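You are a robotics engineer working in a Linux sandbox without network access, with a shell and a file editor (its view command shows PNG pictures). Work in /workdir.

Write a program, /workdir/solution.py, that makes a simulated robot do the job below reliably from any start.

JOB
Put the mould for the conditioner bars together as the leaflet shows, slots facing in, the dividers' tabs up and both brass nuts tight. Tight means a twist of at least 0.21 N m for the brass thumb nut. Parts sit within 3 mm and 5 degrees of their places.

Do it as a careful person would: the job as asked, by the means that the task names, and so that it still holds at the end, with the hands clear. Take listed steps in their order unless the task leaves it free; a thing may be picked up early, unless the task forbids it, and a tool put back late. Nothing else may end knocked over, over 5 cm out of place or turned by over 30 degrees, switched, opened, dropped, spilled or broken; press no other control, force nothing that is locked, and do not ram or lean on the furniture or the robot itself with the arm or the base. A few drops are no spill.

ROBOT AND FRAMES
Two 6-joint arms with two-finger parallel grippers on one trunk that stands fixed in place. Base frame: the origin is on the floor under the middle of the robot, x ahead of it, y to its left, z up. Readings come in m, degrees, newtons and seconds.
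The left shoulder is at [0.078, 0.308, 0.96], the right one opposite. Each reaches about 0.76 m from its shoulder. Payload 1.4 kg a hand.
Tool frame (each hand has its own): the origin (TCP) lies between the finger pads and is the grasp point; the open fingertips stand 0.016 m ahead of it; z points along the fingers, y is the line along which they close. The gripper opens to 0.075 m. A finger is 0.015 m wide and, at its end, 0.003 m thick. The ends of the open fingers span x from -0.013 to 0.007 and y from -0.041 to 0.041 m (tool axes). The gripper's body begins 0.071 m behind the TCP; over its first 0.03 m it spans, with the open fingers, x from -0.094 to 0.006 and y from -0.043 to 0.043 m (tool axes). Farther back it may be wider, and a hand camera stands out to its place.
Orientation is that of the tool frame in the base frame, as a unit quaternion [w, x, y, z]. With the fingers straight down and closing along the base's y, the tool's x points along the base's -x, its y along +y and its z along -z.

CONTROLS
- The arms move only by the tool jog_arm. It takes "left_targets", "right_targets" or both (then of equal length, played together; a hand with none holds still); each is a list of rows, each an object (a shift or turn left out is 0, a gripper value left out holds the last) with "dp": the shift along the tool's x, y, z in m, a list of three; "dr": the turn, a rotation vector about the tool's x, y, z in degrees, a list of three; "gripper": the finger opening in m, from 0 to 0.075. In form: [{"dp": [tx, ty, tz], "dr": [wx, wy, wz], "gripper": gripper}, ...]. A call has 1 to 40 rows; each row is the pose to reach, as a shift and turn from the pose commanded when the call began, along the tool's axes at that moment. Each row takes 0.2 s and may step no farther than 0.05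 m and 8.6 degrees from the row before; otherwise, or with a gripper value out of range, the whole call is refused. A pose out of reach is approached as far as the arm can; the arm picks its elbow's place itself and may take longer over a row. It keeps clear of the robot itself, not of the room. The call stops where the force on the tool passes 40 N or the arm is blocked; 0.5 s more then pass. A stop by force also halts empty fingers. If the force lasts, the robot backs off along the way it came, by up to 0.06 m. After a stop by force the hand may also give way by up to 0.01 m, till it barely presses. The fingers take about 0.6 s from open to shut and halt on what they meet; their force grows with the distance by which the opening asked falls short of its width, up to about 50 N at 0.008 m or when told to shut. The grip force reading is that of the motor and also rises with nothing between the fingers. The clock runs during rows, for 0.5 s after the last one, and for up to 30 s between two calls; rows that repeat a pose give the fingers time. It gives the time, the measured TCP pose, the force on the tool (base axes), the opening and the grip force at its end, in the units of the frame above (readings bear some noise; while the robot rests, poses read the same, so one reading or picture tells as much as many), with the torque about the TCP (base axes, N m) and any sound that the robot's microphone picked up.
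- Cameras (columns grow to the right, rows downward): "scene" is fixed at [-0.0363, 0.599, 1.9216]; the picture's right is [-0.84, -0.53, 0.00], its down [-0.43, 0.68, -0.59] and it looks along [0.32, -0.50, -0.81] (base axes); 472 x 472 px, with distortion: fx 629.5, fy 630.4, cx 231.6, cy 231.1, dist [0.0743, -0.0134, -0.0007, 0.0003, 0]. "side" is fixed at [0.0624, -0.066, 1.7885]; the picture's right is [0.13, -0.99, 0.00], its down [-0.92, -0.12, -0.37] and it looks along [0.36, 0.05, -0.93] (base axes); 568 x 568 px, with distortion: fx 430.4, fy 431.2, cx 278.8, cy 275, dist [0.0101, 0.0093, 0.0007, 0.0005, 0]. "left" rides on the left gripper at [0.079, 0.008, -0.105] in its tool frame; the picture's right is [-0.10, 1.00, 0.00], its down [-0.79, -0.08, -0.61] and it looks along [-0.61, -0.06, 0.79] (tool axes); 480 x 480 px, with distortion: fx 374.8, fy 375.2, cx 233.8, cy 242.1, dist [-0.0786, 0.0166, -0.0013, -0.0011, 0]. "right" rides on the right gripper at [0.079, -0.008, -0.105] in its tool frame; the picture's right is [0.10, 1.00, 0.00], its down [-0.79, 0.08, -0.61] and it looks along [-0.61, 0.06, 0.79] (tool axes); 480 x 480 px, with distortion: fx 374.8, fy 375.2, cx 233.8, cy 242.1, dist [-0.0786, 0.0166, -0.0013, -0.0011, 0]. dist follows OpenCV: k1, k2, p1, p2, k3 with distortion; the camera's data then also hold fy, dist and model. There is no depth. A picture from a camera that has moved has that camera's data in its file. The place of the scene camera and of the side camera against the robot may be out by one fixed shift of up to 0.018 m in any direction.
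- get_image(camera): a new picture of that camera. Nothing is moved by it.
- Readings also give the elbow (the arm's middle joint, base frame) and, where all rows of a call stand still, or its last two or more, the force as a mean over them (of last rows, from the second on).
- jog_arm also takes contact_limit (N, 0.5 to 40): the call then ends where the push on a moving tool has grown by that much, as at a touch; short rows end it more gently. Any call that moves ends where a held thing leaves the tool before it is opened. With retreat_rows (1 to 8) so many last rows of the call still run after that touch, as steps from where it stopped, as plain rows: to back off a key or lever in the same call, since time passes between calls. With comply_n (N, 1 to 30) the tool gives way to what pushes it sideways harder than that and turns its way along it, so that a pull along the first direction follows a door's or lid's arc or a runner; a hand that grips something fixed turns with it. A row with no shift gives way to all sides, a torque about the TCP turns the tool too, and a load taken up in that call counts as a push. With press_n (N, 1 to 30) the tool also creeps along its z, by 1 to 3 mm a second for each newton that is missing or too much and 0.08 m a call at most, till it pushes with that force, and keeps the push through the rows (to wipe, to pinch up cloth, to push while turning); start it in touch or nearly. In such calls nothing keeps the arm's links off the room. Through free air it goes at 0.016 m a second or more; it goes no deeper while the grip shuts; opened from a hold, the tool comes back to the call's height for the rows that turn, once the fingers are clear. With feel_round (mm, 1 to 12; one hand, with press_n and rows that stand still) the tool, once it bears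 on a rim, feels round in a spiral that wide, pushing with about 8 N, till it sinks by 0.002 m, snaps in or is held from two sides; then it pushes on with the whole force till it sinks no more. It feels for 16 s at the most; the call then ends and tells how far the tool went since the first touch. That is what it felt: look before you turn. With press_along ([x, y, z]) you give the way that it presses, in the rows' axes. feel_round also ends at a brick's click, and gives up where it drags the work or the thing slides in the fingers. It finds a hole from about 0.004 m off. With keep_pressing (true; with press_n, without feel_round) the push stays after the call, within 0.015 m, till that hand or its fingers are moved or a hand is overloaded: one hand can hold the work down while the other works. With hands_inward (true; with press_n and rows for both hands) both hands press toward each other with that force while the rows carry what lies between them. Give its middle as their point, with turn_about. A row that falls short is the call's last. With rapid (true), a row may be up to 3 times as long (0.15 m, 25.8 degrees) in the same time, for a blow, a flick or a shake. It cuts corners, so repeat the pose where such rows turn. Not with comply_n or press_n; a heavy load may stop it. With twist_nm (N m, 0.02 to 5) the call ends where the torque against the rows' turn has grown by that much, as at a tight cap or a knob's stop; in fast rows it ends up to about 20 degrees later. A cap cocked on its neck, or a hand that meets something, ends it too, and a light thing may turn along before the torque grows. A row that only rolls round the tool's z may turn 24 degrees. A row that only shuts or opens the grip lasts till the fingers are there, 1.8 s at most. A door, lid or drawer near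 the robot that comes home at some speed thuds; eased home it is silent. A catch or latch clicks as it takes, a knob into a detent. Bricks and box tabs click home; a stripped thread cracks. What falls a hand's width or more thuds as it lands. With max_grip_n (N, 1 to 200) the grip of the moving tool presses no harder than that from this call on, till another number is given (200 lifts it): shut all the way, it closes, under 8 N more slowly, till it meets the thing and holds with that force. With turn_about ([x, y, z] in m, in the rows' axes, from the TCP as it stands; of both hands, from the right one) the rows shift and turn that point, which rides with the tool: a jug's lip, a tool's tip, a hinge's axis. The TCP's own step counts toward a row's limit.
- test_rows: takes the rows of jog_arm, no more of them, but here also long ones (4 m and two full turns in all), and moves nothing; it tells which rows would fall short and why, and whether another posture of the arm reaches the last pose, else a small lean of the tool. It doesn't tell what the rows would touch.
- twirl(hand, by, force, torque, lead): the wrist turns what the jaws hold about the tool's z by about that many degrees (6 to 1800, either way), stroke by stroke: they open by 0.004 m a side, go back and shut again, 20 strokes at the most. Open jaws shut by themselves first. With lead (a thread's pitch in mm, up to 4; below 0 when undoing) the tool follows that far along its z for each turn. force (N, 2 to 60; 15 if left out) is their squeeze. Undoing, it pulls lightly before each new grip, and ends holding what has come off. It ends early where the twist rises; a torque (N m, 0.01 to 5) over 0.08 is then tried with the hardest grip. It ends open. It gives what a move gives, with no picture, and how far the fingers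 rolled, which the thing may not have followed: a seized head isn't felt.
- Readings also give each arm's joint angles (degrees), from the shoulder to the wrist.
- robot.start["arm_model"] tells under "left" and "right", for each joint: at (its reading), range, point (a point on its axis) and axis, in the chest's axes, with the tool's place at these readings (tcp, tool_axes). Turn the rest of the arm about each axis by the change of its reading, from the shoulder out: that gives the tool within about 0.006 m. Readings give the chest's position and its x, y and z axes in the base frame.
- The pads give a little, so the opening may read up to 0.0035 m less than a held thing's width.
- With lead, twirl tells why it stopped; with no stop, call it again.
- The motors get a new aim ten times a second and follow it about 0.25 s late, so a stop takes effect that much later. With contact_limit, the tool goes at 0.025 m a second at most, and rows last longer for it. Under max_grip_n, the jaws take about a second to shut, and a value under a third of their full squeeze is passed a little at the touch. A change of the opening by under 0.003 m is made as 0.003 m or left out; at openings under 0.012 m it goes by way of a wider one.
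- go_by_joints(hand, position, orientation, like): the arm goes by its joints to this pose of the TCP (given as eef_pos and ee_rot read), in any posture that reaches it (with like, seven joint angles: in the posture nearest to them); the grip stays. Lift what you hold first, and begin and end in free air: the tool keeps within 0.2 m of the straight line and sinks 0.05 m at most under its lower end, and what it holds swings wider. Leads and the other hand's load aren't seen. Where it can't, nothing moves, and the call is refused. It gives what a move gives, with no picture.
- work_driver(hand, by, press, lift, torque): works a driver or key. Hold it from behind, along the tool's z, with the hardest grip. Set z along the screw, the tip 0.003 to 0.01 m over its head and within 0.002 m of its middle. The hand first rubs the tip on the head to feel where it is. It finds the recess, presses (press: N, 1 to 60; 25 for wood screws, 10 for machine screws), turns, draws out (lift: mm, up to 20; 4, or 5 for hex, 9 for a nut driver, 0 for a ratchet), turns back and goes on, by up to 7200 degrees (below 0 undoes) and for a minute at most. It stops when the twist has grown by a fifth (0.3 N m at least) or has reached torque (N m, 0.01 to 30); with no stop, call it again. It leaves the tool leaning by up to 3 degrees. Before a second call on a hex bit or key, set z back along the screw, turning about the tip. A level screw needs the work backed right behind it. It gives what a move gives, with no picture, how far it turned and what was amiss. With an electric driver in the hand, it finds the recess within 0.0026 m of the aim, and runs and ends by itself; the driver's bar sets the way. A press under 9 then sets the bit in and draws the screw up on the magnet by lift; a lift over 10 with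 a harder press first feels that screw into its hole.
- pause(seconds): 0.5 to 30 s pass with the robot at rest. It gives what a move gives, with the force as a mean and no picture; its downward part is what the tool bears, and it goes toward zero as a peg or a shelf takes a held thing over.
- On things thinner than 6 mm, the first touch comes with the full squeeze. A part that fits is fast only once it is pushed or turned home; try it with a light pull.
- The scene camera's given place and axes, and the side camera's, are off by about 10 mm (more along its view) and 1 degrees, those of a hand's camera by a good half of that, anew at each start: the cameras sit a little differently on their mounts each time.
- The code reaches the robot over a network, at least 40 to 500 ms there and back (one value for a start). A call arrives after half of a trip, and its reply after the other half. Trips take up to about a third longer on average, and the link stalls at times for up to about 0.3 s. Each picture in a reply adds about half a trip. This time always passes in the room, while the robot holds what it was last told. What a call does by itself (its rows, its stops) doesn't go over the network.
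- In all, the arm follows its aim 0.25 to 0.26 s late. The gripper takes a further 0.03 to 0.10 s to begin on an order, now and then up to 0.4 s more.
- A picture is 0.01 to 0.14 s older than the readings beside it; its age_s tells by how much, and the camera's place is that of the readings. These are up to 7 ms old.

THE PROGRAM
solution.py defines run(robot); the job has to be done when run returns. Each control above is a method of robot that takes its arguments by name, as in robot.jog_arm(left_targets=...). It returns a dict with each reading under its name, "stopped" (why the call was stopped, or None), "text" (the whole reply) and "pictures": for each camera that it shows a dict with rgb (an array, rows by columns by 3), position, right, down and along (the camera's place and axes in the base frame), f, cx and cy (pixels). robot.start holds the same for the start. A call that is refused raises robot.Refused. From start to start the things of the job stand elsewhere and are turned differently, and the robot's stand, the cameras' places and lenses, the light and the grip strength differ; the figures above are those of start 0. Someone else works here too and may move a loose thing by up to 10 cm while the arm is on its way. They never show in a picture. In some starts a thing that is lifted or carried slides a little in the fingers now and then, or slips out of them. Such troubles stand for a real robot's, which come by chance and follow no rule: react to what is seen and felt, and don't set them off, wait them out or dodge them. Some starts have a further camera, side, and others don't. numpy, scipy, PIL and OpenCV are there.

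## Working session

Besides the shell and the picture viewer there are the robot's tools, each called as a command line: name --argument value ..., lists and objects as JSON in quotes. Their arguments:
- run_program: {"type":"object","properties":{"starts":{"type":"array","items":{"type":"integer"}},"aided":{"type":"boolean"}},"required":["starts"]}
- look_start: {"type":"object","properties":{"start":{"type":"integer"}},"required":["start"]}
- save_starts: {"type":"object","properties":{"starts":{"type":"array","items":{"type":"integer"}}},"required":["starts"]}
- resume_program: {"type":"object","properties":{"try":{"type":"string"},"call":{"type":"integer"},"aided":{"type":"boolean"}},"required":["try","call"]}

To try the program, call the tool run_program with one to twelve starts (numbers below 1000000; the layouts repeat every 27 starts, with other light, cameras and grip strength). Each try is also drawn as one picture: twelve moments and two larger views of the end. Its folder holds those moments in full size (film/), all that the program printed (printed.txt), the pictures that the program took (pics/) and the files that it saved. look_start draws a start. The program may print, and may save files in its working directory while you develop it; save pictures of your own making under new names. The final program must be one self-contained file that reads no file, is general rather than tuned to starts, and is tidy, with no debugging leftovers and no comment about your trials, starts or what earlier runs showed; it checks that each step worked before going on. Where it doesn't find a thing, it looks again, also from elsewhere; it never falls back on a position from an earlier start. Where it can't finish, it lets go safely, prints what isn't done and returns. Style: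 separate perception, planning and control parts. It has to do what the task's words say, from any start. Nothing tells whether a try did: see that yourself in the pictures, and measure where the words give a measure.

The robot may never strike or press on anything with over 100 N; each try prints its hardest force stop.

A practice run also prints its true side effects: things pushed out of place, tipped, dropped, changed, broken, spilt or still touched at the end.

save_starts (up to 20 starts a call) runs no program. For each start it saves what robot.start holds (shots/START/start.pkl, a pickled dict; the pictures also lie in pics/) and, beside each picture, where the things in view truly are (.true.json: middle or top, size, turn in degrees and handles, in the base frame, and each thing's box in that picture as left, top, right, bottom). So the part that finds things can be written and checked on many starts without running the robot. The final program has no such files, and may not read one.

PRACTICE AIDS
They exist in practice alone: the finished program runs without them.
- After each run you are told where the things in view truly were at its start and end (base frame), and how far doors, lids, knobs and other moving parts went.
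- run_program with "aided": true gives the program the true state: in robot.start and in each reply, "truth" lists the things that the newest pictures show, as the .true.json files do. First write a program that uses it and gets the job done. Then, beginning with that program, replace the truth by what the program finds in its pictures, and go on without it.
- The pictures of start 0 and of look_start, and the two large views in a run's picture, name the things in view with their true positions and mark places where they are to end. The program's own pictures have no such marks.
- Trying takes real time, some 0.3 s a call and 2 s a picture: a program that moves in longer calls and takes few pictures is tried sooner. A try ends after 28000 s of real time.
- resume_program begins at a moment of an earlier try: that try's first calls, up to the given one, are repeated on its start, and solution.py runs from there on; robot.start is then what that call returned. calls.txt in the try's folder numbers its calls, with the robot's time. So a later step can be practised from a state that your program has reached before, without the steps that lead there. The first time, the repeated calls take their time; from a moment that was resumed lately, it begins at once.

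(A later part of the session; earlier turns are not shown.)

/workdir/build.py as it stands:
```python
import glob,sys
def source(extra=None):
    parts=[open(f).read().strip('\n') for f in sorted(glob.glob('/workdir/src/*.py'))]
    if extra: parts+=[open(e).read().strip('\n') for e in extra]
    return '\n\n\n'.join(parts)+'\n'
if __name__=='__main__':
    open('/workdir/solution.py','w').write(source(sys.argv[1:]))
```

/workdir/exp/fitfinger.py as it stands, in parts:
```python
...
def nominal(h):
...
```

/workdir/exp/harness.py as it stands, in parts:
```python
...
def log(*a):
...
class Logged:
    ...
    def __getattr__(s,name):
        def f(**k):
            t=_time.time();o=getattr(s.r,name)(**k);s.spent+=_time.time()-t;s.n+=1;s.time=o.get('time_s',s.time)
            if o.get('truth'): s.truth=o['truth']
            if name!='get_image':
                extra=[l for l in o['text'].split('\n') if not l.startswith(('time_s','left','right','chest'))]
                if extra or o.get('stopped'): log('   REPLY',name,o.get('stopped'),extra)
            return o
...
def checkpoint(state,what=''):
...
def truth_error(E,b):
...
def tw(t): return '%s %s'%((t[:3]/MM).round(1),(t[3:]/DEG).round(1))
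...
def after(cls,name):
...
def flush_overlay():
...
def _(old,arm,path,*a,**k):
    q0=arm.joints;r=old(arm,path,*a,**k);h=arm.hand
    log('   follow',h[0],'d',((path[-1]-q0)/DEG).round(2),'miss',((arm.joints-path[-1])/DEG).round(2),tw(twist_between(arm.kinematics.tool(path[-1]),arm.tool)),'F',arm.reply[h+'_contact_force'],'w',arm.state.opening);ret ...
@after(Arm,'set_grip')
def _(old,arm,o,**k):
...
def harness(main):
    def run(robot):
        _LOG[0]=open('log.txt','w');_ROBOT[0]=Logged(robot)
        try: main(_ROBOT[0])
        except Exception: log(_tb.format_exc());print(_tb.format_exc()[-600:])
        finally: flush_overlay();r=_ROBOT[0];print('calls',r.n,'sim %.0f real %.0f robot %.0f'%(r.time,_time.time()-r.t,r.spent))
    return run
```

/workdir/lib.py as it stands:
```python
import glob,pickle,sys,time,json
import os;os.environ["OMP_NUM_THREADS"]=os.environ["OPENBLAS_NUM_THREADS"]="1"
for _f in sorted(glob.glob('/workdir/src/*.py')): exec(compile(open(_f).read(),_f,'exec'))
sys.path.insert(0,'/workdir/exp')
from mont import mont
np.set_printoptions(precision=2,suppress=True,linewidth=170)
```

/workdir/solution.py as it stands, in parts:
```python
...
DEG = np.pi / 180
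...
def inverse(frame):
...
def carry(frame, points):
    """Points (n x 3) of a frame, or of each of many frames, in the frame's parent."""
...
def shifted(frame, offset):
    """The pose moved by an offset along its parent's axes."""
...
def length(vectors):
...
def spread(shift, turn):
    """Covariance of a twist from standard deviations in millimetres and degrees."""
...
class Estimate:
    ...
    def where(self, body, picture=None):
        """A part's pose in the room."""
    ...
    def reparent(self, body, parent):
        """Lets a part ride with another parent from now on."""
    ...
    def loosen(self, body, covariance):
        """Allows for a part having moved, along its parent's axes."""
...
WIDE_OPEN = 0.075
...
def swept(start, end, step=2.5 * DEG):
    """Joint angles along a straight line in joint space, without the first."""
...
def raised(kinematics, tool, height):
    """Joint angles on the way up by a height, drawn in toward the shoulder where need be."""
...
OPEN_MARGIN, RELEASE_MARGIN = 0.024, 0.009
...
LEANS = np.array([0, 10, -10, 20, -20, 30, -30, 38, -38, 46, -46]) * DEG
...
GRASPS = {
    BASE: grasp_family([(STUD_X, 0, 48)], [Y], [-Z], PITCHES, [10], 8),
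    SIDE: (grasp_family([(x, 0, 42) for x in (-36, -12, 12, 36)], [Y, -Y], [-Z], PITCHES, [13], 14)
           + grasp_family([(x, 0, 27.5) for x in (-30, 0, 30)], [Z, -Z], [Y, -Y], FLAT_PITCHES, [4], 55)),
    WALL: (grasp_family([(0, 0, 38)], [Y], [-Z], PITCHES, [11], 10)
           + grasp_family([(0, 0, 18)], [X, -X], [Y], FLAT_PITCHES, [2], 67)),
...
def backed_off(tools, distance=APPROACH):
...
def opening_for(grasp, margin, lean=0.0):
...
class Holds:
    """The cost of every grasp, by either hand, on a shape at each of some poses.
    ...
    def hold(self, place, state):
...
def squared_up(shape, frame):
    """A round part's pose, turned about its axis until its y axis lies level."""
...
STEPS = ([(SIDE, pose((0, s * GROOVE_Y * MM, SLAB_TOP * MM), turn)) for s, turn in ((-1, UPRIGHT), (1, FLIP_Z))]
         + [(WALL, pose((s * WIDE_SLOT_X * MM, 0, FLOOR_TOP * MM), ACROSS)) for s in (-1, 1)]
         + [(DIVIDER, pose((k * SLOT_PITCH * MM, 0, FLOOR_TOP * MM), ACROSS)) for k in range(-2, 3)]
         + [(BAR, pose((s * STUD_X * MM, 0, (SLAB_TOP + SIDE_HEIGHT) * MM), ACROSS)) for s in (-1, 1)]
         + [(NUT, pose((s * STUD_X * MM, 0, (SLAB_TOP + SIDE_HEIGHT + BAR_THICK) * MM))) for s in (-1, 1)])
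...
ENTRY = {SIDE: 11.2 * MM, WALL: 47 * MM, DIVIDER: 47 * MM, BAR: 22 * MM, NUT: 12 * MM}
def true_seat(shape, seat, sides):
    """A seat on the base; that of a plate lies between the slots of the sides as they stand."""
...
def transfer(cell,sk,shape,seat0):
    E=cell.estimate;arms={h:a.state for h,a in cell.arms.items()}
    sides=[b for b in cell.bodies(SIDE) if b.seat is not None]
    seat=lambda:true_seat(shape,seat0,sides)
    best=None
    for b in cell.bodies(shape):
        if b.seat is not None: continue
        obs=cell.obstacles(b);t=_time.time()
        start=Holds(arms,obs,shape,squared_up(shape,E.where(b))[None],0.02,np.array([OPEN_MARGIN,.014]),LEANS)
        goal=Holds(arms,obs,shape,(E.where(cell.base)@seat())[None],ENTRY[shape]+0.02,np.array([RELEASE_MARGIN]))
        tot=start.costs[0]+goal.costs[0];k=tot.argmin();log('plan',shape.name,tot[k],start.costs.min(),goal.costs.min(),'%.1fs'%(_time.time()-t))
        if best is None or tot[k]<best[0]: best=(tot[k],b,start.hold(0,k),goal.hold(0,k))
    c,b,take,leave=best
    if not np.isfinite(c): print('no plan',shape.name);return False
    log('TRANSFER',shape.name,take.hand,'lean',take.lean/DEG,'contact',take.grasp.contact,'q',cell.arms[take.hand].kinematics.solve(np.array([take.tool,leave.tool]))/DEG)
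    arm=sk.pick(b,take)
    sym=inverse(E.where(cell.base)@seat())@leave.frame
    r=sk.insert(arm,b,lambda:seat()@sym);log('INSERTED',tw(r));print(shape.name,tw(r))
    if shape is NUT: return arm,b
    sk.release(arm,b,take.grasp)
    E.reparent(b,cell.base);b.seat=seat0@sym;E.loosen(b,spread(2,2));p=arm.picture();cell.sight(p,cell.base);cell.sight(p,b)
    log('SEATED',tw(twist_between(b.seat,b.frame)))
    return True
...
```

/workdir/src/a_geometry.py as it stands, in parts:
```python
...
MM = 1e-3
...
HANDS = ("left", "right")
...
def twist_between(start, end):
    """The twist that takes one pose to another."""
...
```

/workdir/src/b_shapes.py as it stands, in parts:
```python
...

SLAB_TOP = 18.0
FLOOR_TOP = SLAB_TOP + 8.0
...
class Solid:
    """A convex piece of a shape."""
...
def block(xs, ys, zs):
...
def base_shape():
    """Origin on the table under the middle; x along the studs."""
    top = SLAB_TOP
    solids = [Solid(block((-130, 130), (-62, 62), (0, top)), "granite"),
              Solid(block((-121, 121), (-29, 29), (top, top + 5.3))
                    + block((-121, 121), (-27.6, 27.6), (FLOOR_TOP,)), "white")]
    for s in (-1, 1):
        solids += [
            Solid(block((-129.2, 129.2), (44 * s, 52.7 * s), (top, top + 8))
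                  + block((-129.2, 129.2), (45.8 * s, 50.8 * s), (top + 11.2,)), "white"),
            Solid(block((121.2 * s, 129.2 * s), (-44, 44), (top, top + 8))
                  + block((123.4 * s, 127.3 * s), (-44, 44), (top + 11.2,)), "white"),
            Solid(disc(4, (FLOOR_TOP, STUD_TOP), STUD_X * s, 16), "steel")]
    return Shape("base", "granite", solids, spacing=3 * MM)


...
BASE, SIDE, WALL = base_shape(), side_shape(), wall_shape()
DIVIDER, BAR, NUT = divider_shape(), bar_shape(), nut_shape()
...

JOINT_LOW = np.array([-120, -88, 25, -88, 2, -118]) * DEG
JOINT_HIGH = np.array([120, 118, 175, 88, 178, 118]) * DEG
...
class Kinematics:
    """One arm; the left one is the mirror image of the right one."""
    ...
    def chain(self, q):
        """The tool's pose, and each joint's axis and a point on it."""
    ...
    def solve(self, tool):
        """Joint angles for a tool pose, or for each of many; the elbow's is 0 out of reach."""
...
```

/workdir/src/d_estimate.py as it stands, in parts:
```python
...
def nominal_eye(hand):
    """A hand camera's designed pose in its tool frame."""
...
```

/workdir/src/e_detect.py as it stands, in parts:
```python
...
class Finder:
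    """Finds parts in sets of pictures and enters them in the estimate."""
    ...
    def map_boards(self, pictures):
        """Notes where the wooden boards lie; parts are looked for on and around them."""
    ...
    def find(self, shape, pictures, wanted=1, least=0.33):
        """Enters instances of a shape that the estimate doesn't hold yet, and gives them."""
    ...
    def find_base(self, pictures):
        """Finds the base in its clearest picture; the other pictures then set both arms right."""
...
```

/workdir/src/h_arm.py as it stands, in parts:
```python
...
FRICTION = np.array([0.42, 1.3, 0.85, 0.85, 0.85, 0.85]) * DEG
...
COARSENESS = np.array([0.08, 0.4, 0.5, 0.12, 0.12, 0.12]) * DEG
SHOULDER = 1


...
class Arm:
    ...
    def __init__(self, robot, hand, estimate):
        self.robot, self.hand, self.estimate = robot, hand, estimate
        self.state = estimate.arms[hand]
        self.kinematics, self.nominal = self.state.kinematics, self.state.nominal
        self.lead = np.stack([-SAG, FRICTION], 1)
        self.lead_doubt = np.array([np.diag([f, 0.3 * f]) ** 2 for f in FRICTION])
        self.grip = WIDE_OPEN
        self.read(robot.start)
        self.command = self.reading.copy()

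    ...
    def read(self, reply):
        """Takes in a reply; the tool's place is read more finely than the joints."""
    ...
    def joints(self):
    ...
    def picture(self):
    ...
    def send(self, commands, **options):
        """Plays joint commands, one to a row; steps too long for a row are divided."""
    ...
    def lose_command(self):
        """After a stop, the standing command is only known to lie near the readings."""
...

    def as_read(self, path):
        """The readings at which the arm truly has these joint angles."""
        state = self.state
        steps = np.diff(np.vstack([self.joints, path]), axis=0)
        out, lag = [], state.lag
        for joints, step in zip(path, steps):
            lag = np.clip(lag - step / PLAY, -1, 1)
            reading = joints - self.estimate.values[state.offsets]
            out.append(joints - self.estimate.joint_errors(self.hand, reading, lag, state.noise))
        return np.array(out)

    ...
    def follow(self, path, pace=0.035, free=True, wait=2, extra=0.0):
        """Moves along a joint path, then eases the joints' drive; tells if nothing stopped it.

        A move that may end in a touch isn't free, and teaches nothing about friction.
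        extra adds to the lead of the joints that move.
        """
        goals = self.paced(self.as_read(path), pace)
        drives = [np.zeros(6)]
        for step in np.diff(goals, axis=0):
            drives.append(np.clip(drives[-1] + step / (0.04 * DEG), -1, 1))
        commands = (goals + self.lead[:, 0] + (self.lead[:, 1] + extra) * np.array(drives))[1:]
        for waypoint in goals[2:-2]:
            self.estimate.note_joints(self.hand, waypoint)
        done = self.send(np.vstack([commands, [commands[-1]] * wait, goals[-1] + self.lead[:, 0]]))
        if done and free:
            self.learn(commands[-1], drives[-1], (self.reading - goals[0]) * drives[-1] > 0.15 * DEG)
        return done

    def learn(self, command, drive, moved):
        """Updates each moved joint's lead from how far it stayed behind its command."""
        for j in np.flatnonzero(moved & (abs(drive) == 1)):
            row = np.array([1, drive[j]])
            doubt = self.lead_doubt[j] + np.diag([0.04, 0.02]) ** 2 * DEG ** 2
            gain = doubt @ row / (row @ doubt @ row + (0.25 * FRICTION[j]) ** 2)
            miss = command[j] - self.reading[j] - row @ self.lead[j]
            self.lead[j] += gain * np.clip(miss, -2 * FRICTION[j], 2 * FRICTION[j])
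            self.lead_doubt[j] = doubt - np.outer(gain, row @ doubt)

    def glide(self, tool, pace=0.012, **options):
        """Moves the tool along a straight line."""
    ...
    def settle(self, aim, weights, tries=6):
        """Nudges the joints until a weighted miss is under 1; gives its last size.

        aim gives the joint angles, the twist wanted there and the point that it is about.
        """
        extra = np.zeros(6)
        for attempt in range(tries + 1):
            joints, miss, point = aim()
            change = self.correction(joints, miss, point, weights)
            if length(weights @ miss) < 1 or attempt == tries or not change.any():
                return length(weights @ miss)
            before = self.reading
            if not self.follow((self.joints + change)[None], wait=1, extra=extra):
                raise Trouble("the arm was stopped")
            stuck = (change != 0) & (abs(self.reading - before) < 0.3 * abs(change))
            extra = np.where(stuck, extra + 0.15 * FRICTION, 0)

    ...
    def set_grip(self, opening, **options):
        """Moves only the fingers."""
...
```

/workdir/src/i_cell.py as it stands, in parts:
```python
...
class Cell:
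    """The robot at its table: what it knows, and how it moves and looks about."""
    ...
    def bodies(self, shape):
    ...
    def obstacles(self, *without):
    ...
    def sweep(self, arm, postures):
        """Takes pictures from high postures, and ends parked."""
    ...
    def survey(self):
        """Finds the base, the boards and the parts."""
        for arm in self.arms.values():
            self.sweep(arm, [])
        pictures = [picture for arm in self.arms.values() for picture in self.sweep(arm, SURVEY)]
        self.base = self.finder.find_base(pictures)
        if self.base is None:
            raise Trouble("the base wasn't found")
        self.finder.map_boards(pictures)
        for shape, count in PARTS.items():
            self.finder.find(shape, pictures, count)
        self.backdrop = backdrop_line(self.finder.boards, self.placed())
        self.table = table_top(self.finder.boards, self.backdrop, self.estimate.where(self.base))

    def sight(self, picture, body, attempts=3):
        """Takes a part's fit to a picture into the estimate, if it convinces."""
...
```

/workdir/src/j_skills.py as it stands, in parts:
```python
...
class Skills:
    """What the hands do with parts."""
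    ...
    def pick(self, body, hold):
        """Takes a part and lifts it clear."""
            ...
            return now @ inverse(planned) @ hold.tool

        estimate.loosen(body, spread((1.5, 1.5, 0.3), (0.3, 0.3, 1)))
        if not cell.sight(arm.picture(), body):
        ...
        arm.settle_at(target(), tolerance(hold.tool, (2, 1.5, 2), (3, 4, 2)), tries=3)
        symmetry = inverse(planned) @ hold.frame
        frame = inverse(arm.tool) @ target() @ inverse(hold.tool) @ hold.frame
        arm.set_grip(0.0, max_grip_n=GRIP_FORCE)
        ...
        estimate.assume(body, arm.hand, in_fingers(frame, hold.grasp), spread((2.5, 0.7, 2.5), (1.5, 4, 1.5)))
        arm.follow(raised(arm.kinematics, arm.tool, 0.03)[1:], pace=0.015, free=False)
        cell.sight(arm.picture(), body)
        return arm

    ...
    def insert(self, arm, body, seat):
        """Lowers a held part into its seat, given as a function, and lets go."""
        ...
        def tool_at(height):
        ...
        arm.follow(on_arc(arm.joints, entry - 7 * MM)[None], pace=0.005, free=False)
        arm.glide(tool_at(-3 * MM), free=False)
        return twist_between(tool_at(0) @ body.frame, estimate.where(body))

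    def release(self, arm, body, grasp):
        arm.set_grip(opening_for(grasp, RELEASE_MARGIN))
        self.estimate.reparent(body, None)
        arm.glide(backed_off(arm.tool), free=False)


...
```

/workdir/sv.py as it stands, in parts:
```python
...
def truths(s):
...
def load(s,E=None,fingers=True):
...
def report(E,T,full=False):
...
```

View /workdir/v/a.png

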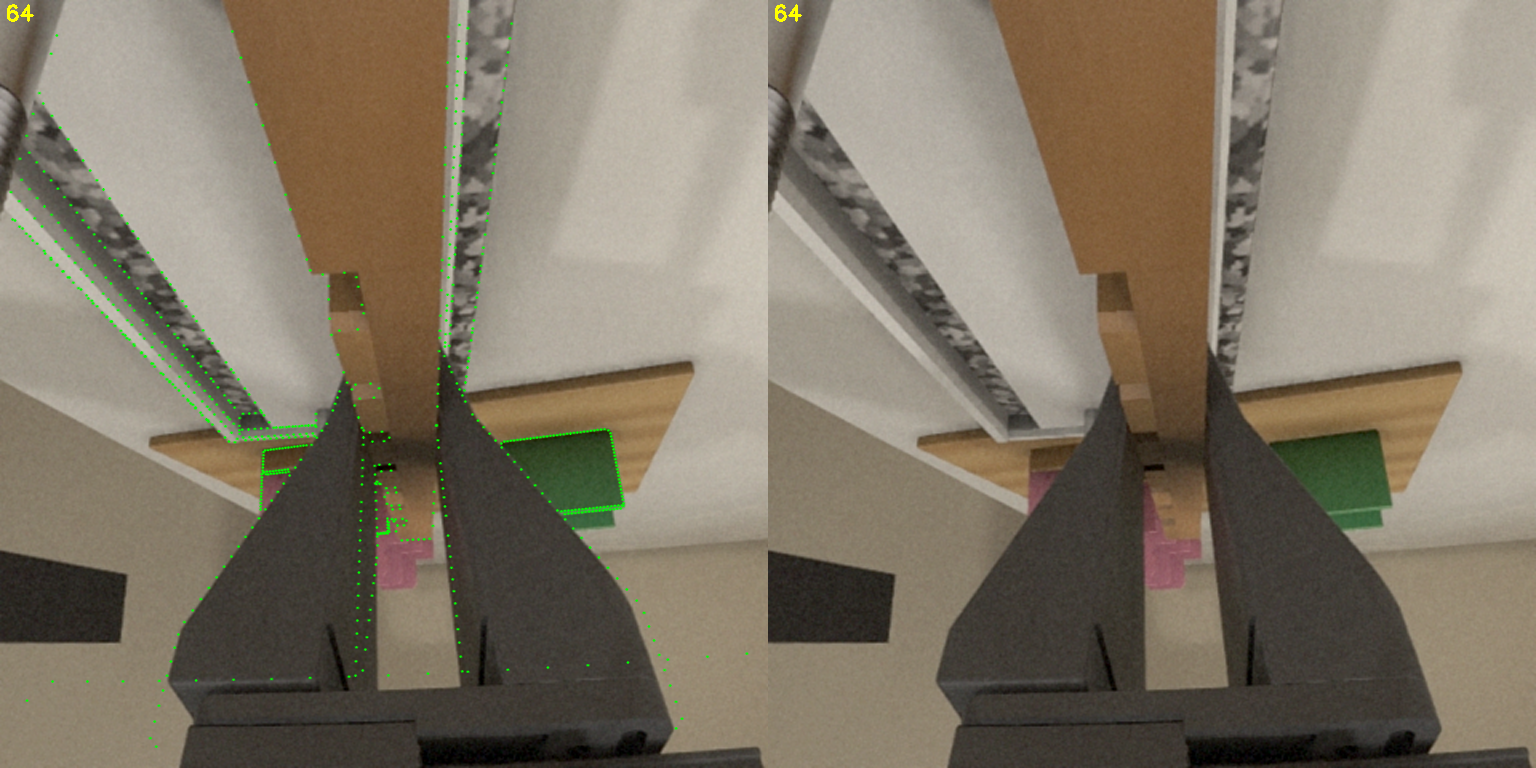

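```bash
cd /workdir && python - <<'EOF'
p='src/b_shapes.py';s=open(p).read()
s=s.replace("SLAB_TOP = 18.0","FEET, SLAB_TOP = 2.0, 20.0")
s=s.replace("block((-130, 130), (-62, 62), (0, top))","block((-130, 130), (-62, 62), (FEET, top))")
open(p,'w').write(s)
EOF
cat > /tmp/t.py <<'EOF'
from sv import *
from multiprocessing import Pool;cv2.setNumThreads(1)
def one(s):
    E,P=load(s);F=Finder(E);F.find_base(P);F.map_boards(P)
    for sh,n in((SIDE,2),(WALL,2),(DIVIDER,5)):F.find(sh,P,n)
    import io,contextlib
    with contextlib.redirect_stdout(io.StringIO()): d=report(E,truths(s))
    return s,d[0],d[1:3].mean(0),d[3:].mean(0),[twist_between(nominal_eye(h),E.arms[h].eye)[:3]/MM for h in HANDS]
for o in Pool(2).map(one,[3,5,8,10,17,20]):print(*o)
EOF
cp /tmp/t.py t23.py; python t23.py; for r in 009_start20 009_start5; do grep -A1 "grip 0.0 ->\|TRANSFER" runs/$r/log.txt | grep -v "^--" | grep -A1 "grip\|TRANSFER" | grep "TRANSFER\|follow" | cut -c1-150 | sed 's/lean.*//' ; done | paste - - | cut -c1-190
```

```text
3 [-8.08  0.94 -3.29] [-5.1   1.14 -1.66] [-3.09  0.37  0.46] [array([4.47, 0.15, 1.89]), array([3.84, 1.72, 0.18])]
5 [-1.    1.26  0.35] [ 2.64  2.49 -0.09] [2.5  0.07 0.41] [array([10.11,  2.83, -7.64]), array([ 1.81,  0.63, -0.06])]
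8 [ 0.53 -0.45  0.7 ] [ 0.65  0.14 -0.01] [-0.75  1.02  0.55] [array([-4.47, -5.24,  4.33]), array([-3.62, -4.45,  7.54])]
10 [-2.77  0.32 -1.2 ] [-1.78  0.33 -2.3 ] [-2.    0.21  0.38] [array([ 0.43, -3.46,  6.77]), array([-8.67,  8.32,  3.54])]
17 [-0.43  0.57  1.16] [-1.39  0.11  0.69] [-0.34 -0.64  0.35] [array([-2.06, -5.64,  4.82]), array([1.24, 5.44, 4.87])]
20 [-2.65  2.06 -1.25] [-2.    1.8  -0.91] [-1.01  0.99  0.6 ] [array([ 2.49, -5.2 ,  4.82]), array([2.62, 2.51, 3.11])]
[52] TRANSFER side left 	[58]    follow l d [-0.   -2.11 -2.96  5.07  0.   -0.  ] miss [-0.02  0.51  0.96 -0.16 -0.   -0.  ] [-5.5  0.1 -8.9] [-0.   1.3  0. ] F [-0.5, -0.6, -
[82] TRANSFER side left 	[87]    follow l d [ 0.  -2.3 -2.7  5.   0.   0. ] miss [0.04 0.7  0.28 0.65 0.09 0.01] [-5.8 -0.7 -9.2] [-0.1  1.6  0. ] F [2.2, 0.2, -0.8] w 0.0138
[99] TRANSFER end wall right 	[108]    follow r d [ 0.   -1.62 -3.81  5.43  0.    0.  ] miss [ 0.02  0.44  0.19 -0.02 -0.01  0.  ] [-1.9  0.1 -4.5] [-0.   0.6  0. ] F [3.8, -0.2, -
[121] TRANSFER end wall right 	[127]    follow r d [ 0.   -3.47 -1.74  5.21  0.    0.  ] miss [ 0.02  0.14  0.46 -0.46 -0.    0.  ] [-1.3  0.1 -2.9] [-0.   0.1  0. ] F [-0.1, -0.4, 
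[140] TRANSFER divider right 	[146]    follow r d [ 0.   -3.27 -2.92  6.18  0.    0.  ] miss [-0.02 -0.23  0.18  0.04  0.01 -0.  ] [-0.8 -0.2  0.6] [-0. -0. -0.] F [0.0, 0.5, -0.2]
[157] TRANSFER divider right 	[162]    follow r d [ 0.   -3.25 -2.91  6.16  0.    0.  ] miss [ 0.04 -0.15  0.17  0.   -0.07 -0.01] [-0.8  0.3  0.2] [0.1 0.  0.1] F [0.3, 0.6, 0.0] 
[173] TRANSFER divider right 	[179]    follow r d [-0.   -3.4  -2.83  6.23  0.   -0.  ] miss [-0.1  -0.56  0.72 -0.18  0.01 -0.  ] [-2.7  0.3  0.4] [-0.  -0.  -0.1] F [-1.0, 0.8, 0
[190] TRANSFER divider right 	[197]    follow r d [-0.   -3.69 -2.81  6.5   0.   -0.  ] miss [-0.06 -0.23  0.24 -0.11 -0.02  0.  ] [-0.6 -0.2  0.4] [-0.  -0.1 -0.1] F [-1.5, 0.2, -
[208] TRANSFER divider right 	[214]    follow r d [ 0.   -3.85 -2.86  6.71  0.    0.  ] miss [-0.1  -0.48  0.46 -0.21  0.   -0.  ] [-1.2 -0.5  0.8] [-0.  -0.2 -0.1] F [-1.2, 1.0, 0
[52] TRANSFER side left 	[60]    follow l d [ 0.   -2.63 -2.5   5.13  0.    0.  ] miss [ 0.01  0.43  0.39 -0.08 -0.02  0.01] [-2.8  0.2 -4.8] [0.1 0.7 0. ] F [1.1, -0.8, -2.3]
[83] TRANSFER side left 	[92]    follow l d [ 0.   -1.76 -3.44  5.2   0.    0.  ] miss [-0.03  0.89  0.8   0.7  -0.02 -0.07] [ -7.7   3.4 -15.6] [ 0.9  2.2 -0. ] F [-1.9, 0.3,
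[107] TRANSFER end wall right 	[117]    follow r d [-0.  -1.9 -3.5  5.4  0.  -0. ] miss [ 0.1   0.65 -0.35  0.51  0.07  0.  ] [-1.9  0.4 -3.5] [-0.1  0.8  0.1] F [4.9, 0.6, 0.1] w 0
[128] TRANSFER end wall right 	[136]    follow r d [ 0.   -3.82 -1.86  5.68  0.    0.  ] miss [ 0.01  0.05  0.22  0.2  -0.07 -0.01] [-2.2  0.6 -1.8] [0.1 0.4 0.1] F [1.2, -0.6, 0.2]/workdir/src/e_detect.py:97: RuntimeWarning: invalid value encountered in divide
  return (inside / inside.sum() - 0.6 * surround / surround.sum()).astype(np.float32)
/workdir/src/e_detect.py:97: RuntimeWarning: invalid value encountered in divide
  return (inside / inside.sum() - 0.6 * surround / surround.sum()).astype(np.float32)
```

```bash
cd /workdir && python - <<'EOF'
p='src/b_shapes.py';s=open(p).read()
s=s.replace('''(FEET, top)), "granite"),
''','''(FEET, top)), "granite"),
              Solid(block((-5, 5), (-5, 5), (0, FEET)), "dark"),
''')
open(p,'w').write(s)
EOF
python t23.py
```

```text
3 [ 0.52 -1.67  0.1 ] [1.04 0.86 1.61] [-0.24 -4.37  0.81] [array([4.54, 0.37, 2.03]), array([3.92, 1.63, 0.26])]
5 [1.76 0.45 0.37] [-0.42  2.71  0.34] [ 3.9  -1.78  0.58] [array([10.26,  2.83, -7.53]), array([ 1.89,  0.48, -0.06])]
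8 [ 0.66 -0.62  0.05] [1.74 1.8  1.17] [ 1.45 -2.2   1.01] [array([-4.26, -5.09,  4.52]), array([-3.49, -4.69,  7.69])]
10 [1.48 1.3  0.08] [0.57 2.93 2.27] [ 2.28 -1.57  0.64] [array([ 0.63, -3.47,  6.93]), array([-8.42,  8.27,  3.74])]
17 [-0.73 -0.38  0.1 ] [-1.72  2.34  2.65] [ 0.97 -3.    0.75] [array([-1.84, -5.7 ,  5.01]), array([1.43, 5.41, 5.07])]
20 [1.51 0.17 0.14] [2.48 2.02 2.38] [ 0.98 -1.99  0.94] [array([ 2.72, -5.25,  5.05]), array([2.73, 2.53, 3.19])]
```

```bash
cd /workdir && python - <<'EOF'
p='src/h_arm.py';s=open(p).read()
s=s.replace('''SHOULDER = 1
''','''STIFFNESS = np.array([80.0, 70, 80, 14, 14, 14])    # N m per radian
WEIGHTS = {SIDE: 2.0, WALL: 0.35, DIVIDER: 0.12, BAR: 0.8, NUT: 0.7}    # N
SHOULDER = 1
''')
s=s.replace('''        self.grip = WIDE_OPEN
        self.read(robot.start)''','''        self.grip, self.load = WIDE_OPEN, None
        self.read(robot.start)''')
s=s.replace('''    def as_read(self, path):''','''    def anchor(self):
        """Makes the standing command known exactly; the hand must be in free air."""
        command = self.reading + self.offset(self.reading)
        tool = self.nominal.tool(command)
        self.read(self.robot.go_by_joints(
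            hand=self.hand, position=tool[:3, 3].tolist(),
            orientation=np.roll(Rotation.from_matrix(tool[:3, :3]).as_quat(), 1).tolist(),
            like=np.insert(command / DEG, 2, 0).tolist()))
        self.command = command

    def offset(self, readings):
        """What a command must add to hold the arm, with its load, at some readings."""
        if self.load is None:
            return self.lead[:, 0]
        tool, axes, points = self.nominal.chain(readings)
        centre = carry(tool @ self.load.frame, self.load.shape.centre[None])
        torques = np.cross(axes, centre - points)[..., 2] * WEIGHTS[self.load.shape]
        return self.lead[:, 0] + torques / STIFFNESS

    def as_read(self, path):''')
s=s.replace('''        commands = (goals + self.lead[:, 0] + (self.lead[:, 1] + extra) * np.array(drives))[1:]
''','''        rests = goals + self.offset(goals)
        commands = (rests + (self.lead[:, 1] + extra) * np.array(drives))[1:]
''')
s=s.replace('''goals[-1] + self.lead[:, 0]]))''','''rests[-1]]))''')
s=s.replace('''        """Updates each moved joint's lead from how far it stayed behind its command."""
''','''        """Updates each moved joint's lead from how far it stayed behind its command."""
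        misses = command - self.reading - self.offset(self.reading) - drive * self.lead[:, 1]
''')
s=s.replace('''            miss = command[j] - self.reading[j] - row @ self.lead[j]
            self.lead[j] += gain * np.clip(miss, -2 * FRICTION[j], 2 * FRICTION[j])''','''            self.lead[j] += gain * np.clip(misses[j], -2 * FRICTION[j], 2 * FRICTION[j])''')
s=s.replace('''            stuck = (change != 0) & (abs(self.reading - before) < 0.3 * abs(change))
            extra = np.where(stuck, extra + 0.15 * FRICTION, 0)''','''            short = abs(change) - (self.reading - before) * np.sign(change)
            extra = np.where(short > 0.5 * abs(change), extra + np.minimum(short, 0.4 * FRICTION), 0)''')
open(p,'w').write(s)
p='src/b_shapes.py';s=open(p).read()
s=s.replace("[-120, -88, 25, -88, 2, -118]","[-120, -88, 32, -88, 2, -118]")
open(p,'w').write(s)
p='src/j_skills.py';s=open(p).read()
s=s.replace('''        symmetry = inverse(planned) @ hold.frame
''','')
s=s.replace('''        arm.follow(raised(''','''        arm.load = body
        arm.follow(raised(''')
s=s.replace('''        arm.glide(tool_at(-3 * MM), free=False)
''','''        arm.glide(tool_at(-2 * MM), free=False)
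''')
s=s.replace('''        arm.set_grip(opening_for(grasp, RELEASE_MARGIN))
''','''        arm.load = None
        arm.follow(arm.joints[None], free=False, wait=0)
        arm.set_grip(opening_for(grasp, RELEASE_MARGIN))
''')
open(p,'w').write(s)
p='src/i_cell.py';s=open(p).read()
s=s.replace('''            self.sweep(arm, [])
''','''            arm.anchor()
            self.sweep(arm, [])
''')
open(p,'w').write(s)
p='exp/harness.py';s=open(p).read()
s=s.replace("if extra or o.get('stopped'): log('   REPLY',name,o.get('stopped'),extra)","if o.get('stopped') or name in('twirl','work_driver'): log('   REPLY',name,k if name!='jog_arm' else '',o['text'].replace('\\n',' | '))\n                elif extra[1:] or extra and 'stops so far' not in extra[0]: log('   REPLY',name,extra)")
s=s.replace('''@after(Arm,'set_grip')''','''_RAW=[]
@after(Arm,'learn')
def _(old,arm,command,drive,moved):
    _RAW.append((arm.hand,command,drive,moved,arm.reading,arm.load and (arm.load.shape.name,arm.load.frame),arm.lead.copy(),_ROBOT[0].n));old(arm,command,drive,moved)
@after(Arm,'set_grip')''')
s=s.replace("finally: flush_overlay();","finally: flush_overlay();pickle.dump(_RAW,open('raw.pkl','wb'));")
open(p,'w').write(s)
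EOF
cat > exp/x2.py <<'EOF'
def transfer(cell,sk,shape,seat0):
    E=cell.estimate;arms={h:a.state for h,a in cell.arms.items()}
    sides=[b for b in cell.bodies(SIDE) if b.seat is not None]
    seat=lambda:true_seat(shape,seat0,sides)
    best=None;grasps=[g for g in GRASPS[NUT] if g.tool[2,2]<-.999] if shape is NUT else None
    for b in cell.bodies(shape):
        if b.seat is not None: continue
        obs=cell.obstacles(b);t=_time.time()
        start=Holds(arms,obs,shape,squared_up(shape,E.where(b))[None],0.02,np.array([OPEN_MARGIN,.014]),LEANS,grasps)
        goal=Holds(arms,obs,shape,(E.where(cell.base)@seat())[None],ENTRY[shape]+0.02,np.array([RELEASE_MARGIN]),grasps=grasps)
        tot=start.costs[0]+goal.costs[0];k=tot.argmin();log('plan',shape.name,tot[k],start.costs.min(),goal.costs.min(),'%.1fs'%(_time.time()-t))
        if best is None or tot[k]<best[0]: best=(tot[k],b,start.hold(0,k),goal.hold(0,k))
    c,b,take,leave=best
    if not np.isfinite(c): print('no plan',shape.name);return False
    log('TRANSFER',shape.name,take.hand,'lean',take.lean/DEG,'contact',take.grasp.contact,'q',cell.arms[take.hand].kinematics.solve(np.array([take.tool,leave.tool]))/DEG)
    arm=sk.pick(b,take)
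    sym=inverse(E.where(cell.base)@seat())@leave.frame
    if shape is NUT: sym=shifted(sym,10*MM*Z);ENTRY[NUT]=2*MM
    r=sk.insert(arm,b,lambda:seat()@sym);log('INSERTED',tw(r));print(shape.name,tw(r))
    if shape is NUT:
        checkpoint((cell,b),'on stud');cell.sight(arm.picture(),b);arm.load=None;arm.follow(arm.joints[None],free=False,wait=0);cell.sight(arm.picture(),b)
        for by in (360,1800,1800,720):
            arm.read(arm.robot.twirl(hand=arm.hand,by=by,lead=1.25,torque=0.3));arm.picture();log('TW',truth_error(E,b),[t for t in _ROBOT[0].truth if 'nut' in t['name']])
        b.seat=seat0;E.reparent(b,cell.base);arm.lose_command();arm.grip=arm.state.opening;arm.glide(backed_off(arm.tool),free=False);arm.anchor()
        return
    sk.release(arm,b,take.grasp)
    E.reparent(b,cell.base);b.seat=seat0@sym;E.loosen(b,spread(2,2));p=arm.picture();cell.sight(p,cell.base);cell.sight(p,b)
    log('SEATED',tw(twist_between(b.seat,b.frame)))
    return True
def elbow(robot):
    global JOINT_LOW
    JOINT_LOW=JOINT_LOW-15*DEG*(np.arange(6)==2)
    cell=Cell(robot)
    for h,a in cell.arms.items():
        a.anchor();out=[]
        def q(j4): return np.array([-20,70-j4*.55,j4,35-j4*.45,90,0])*DEG
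        a.follow(swept(a.joints,q(80)))
        for seq in ((70,60,50,42,36,30,25),(30,36,42,50,60)):
            for j4 in seq:
                s=np.sign(q(j4)-a.reading)*[0,1,1,1,0,0];ok=a.send(np.array([q(j4)+s*FRICTION]*3));out.append('%.0f:%.0f%s'%(a.reading[2]/DEG,length(np.array(a.reply[h+'_contact_force'])),'' if ok else '!'))
        for j4 in (42,36,32,28,24):
            for t in (j4,70):
                ok=a.follow(swept(a.joints,q(t)));out.append('%d%s'%(t,'' if ok else '!'))
                if not ok: a.anchor()
        print(h,*out)
def main(robot):
    if int(_os.getcwd().split('start')[-1]) in (1,2,4): return elbow(robot)
    cell=Cell(robot);cell.survey();sk=Skills(cell)
    for b in cell.estimate.bodies: log(b.shape.name,truth_error(cell.estimate,b))
    for i,(shape,seat) in enumerate(STEPS):
        checkpoint((cell,i),shape.name)
        transfer(cell,sk,shape,seat)
run=harness(main)
EOF
python build.py exp/harness.py exp/x2.py && python -c "
import solution as s, numpy as np
k=s.Kinematics('right')
for j4 in (80,50,25): print(k.tool(np.array([-20,70-j4*.55,j4,35-j4*.45,90,0])*s.DEG)[:3,2:].T.round(2))"
```

```text
[[ 0.91 -0.33 -0.26]
 [ 0.63 -0.51  1.08]]
[[ 0.91 -0.33 -0.26]
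 [ 0.69 -0.53  1.1 ]]
[[ 0.91 -0.33 -0.26]
 [ 0.71 -0.54  1.1 ]]
```

```bash
cd /workdir && sed -i 's/np.array(\[-20,70-j4\*.55,j4,35-j4\*.45,90,0\])/np.array([-20,62-j4*.55,j4,86-j4*.45,90,0])/' exp/x2.py && python build.py exp/harness.py exp/x2.py && python -c "
import solution as s, numpy as np
k=s.Kinematics('right')
for j4 in (80,50,25): print(k.tool(np.array([-20,62-j4*.55,j4,86-j4*.45,90,0])*s.DEG)[:3,2:].T.round(2))"
```

```text
[[ 0.5  -0.18 -0.85]
 [ 0.48 -0.45  1.01]]
[[ 0.5  -0.18 -0.85]
 [ 0.53 -0.47  1.03]]
[[ 0.5  -0.18 -0.85]
 [ 0.55 -0.48  1.04]]
```

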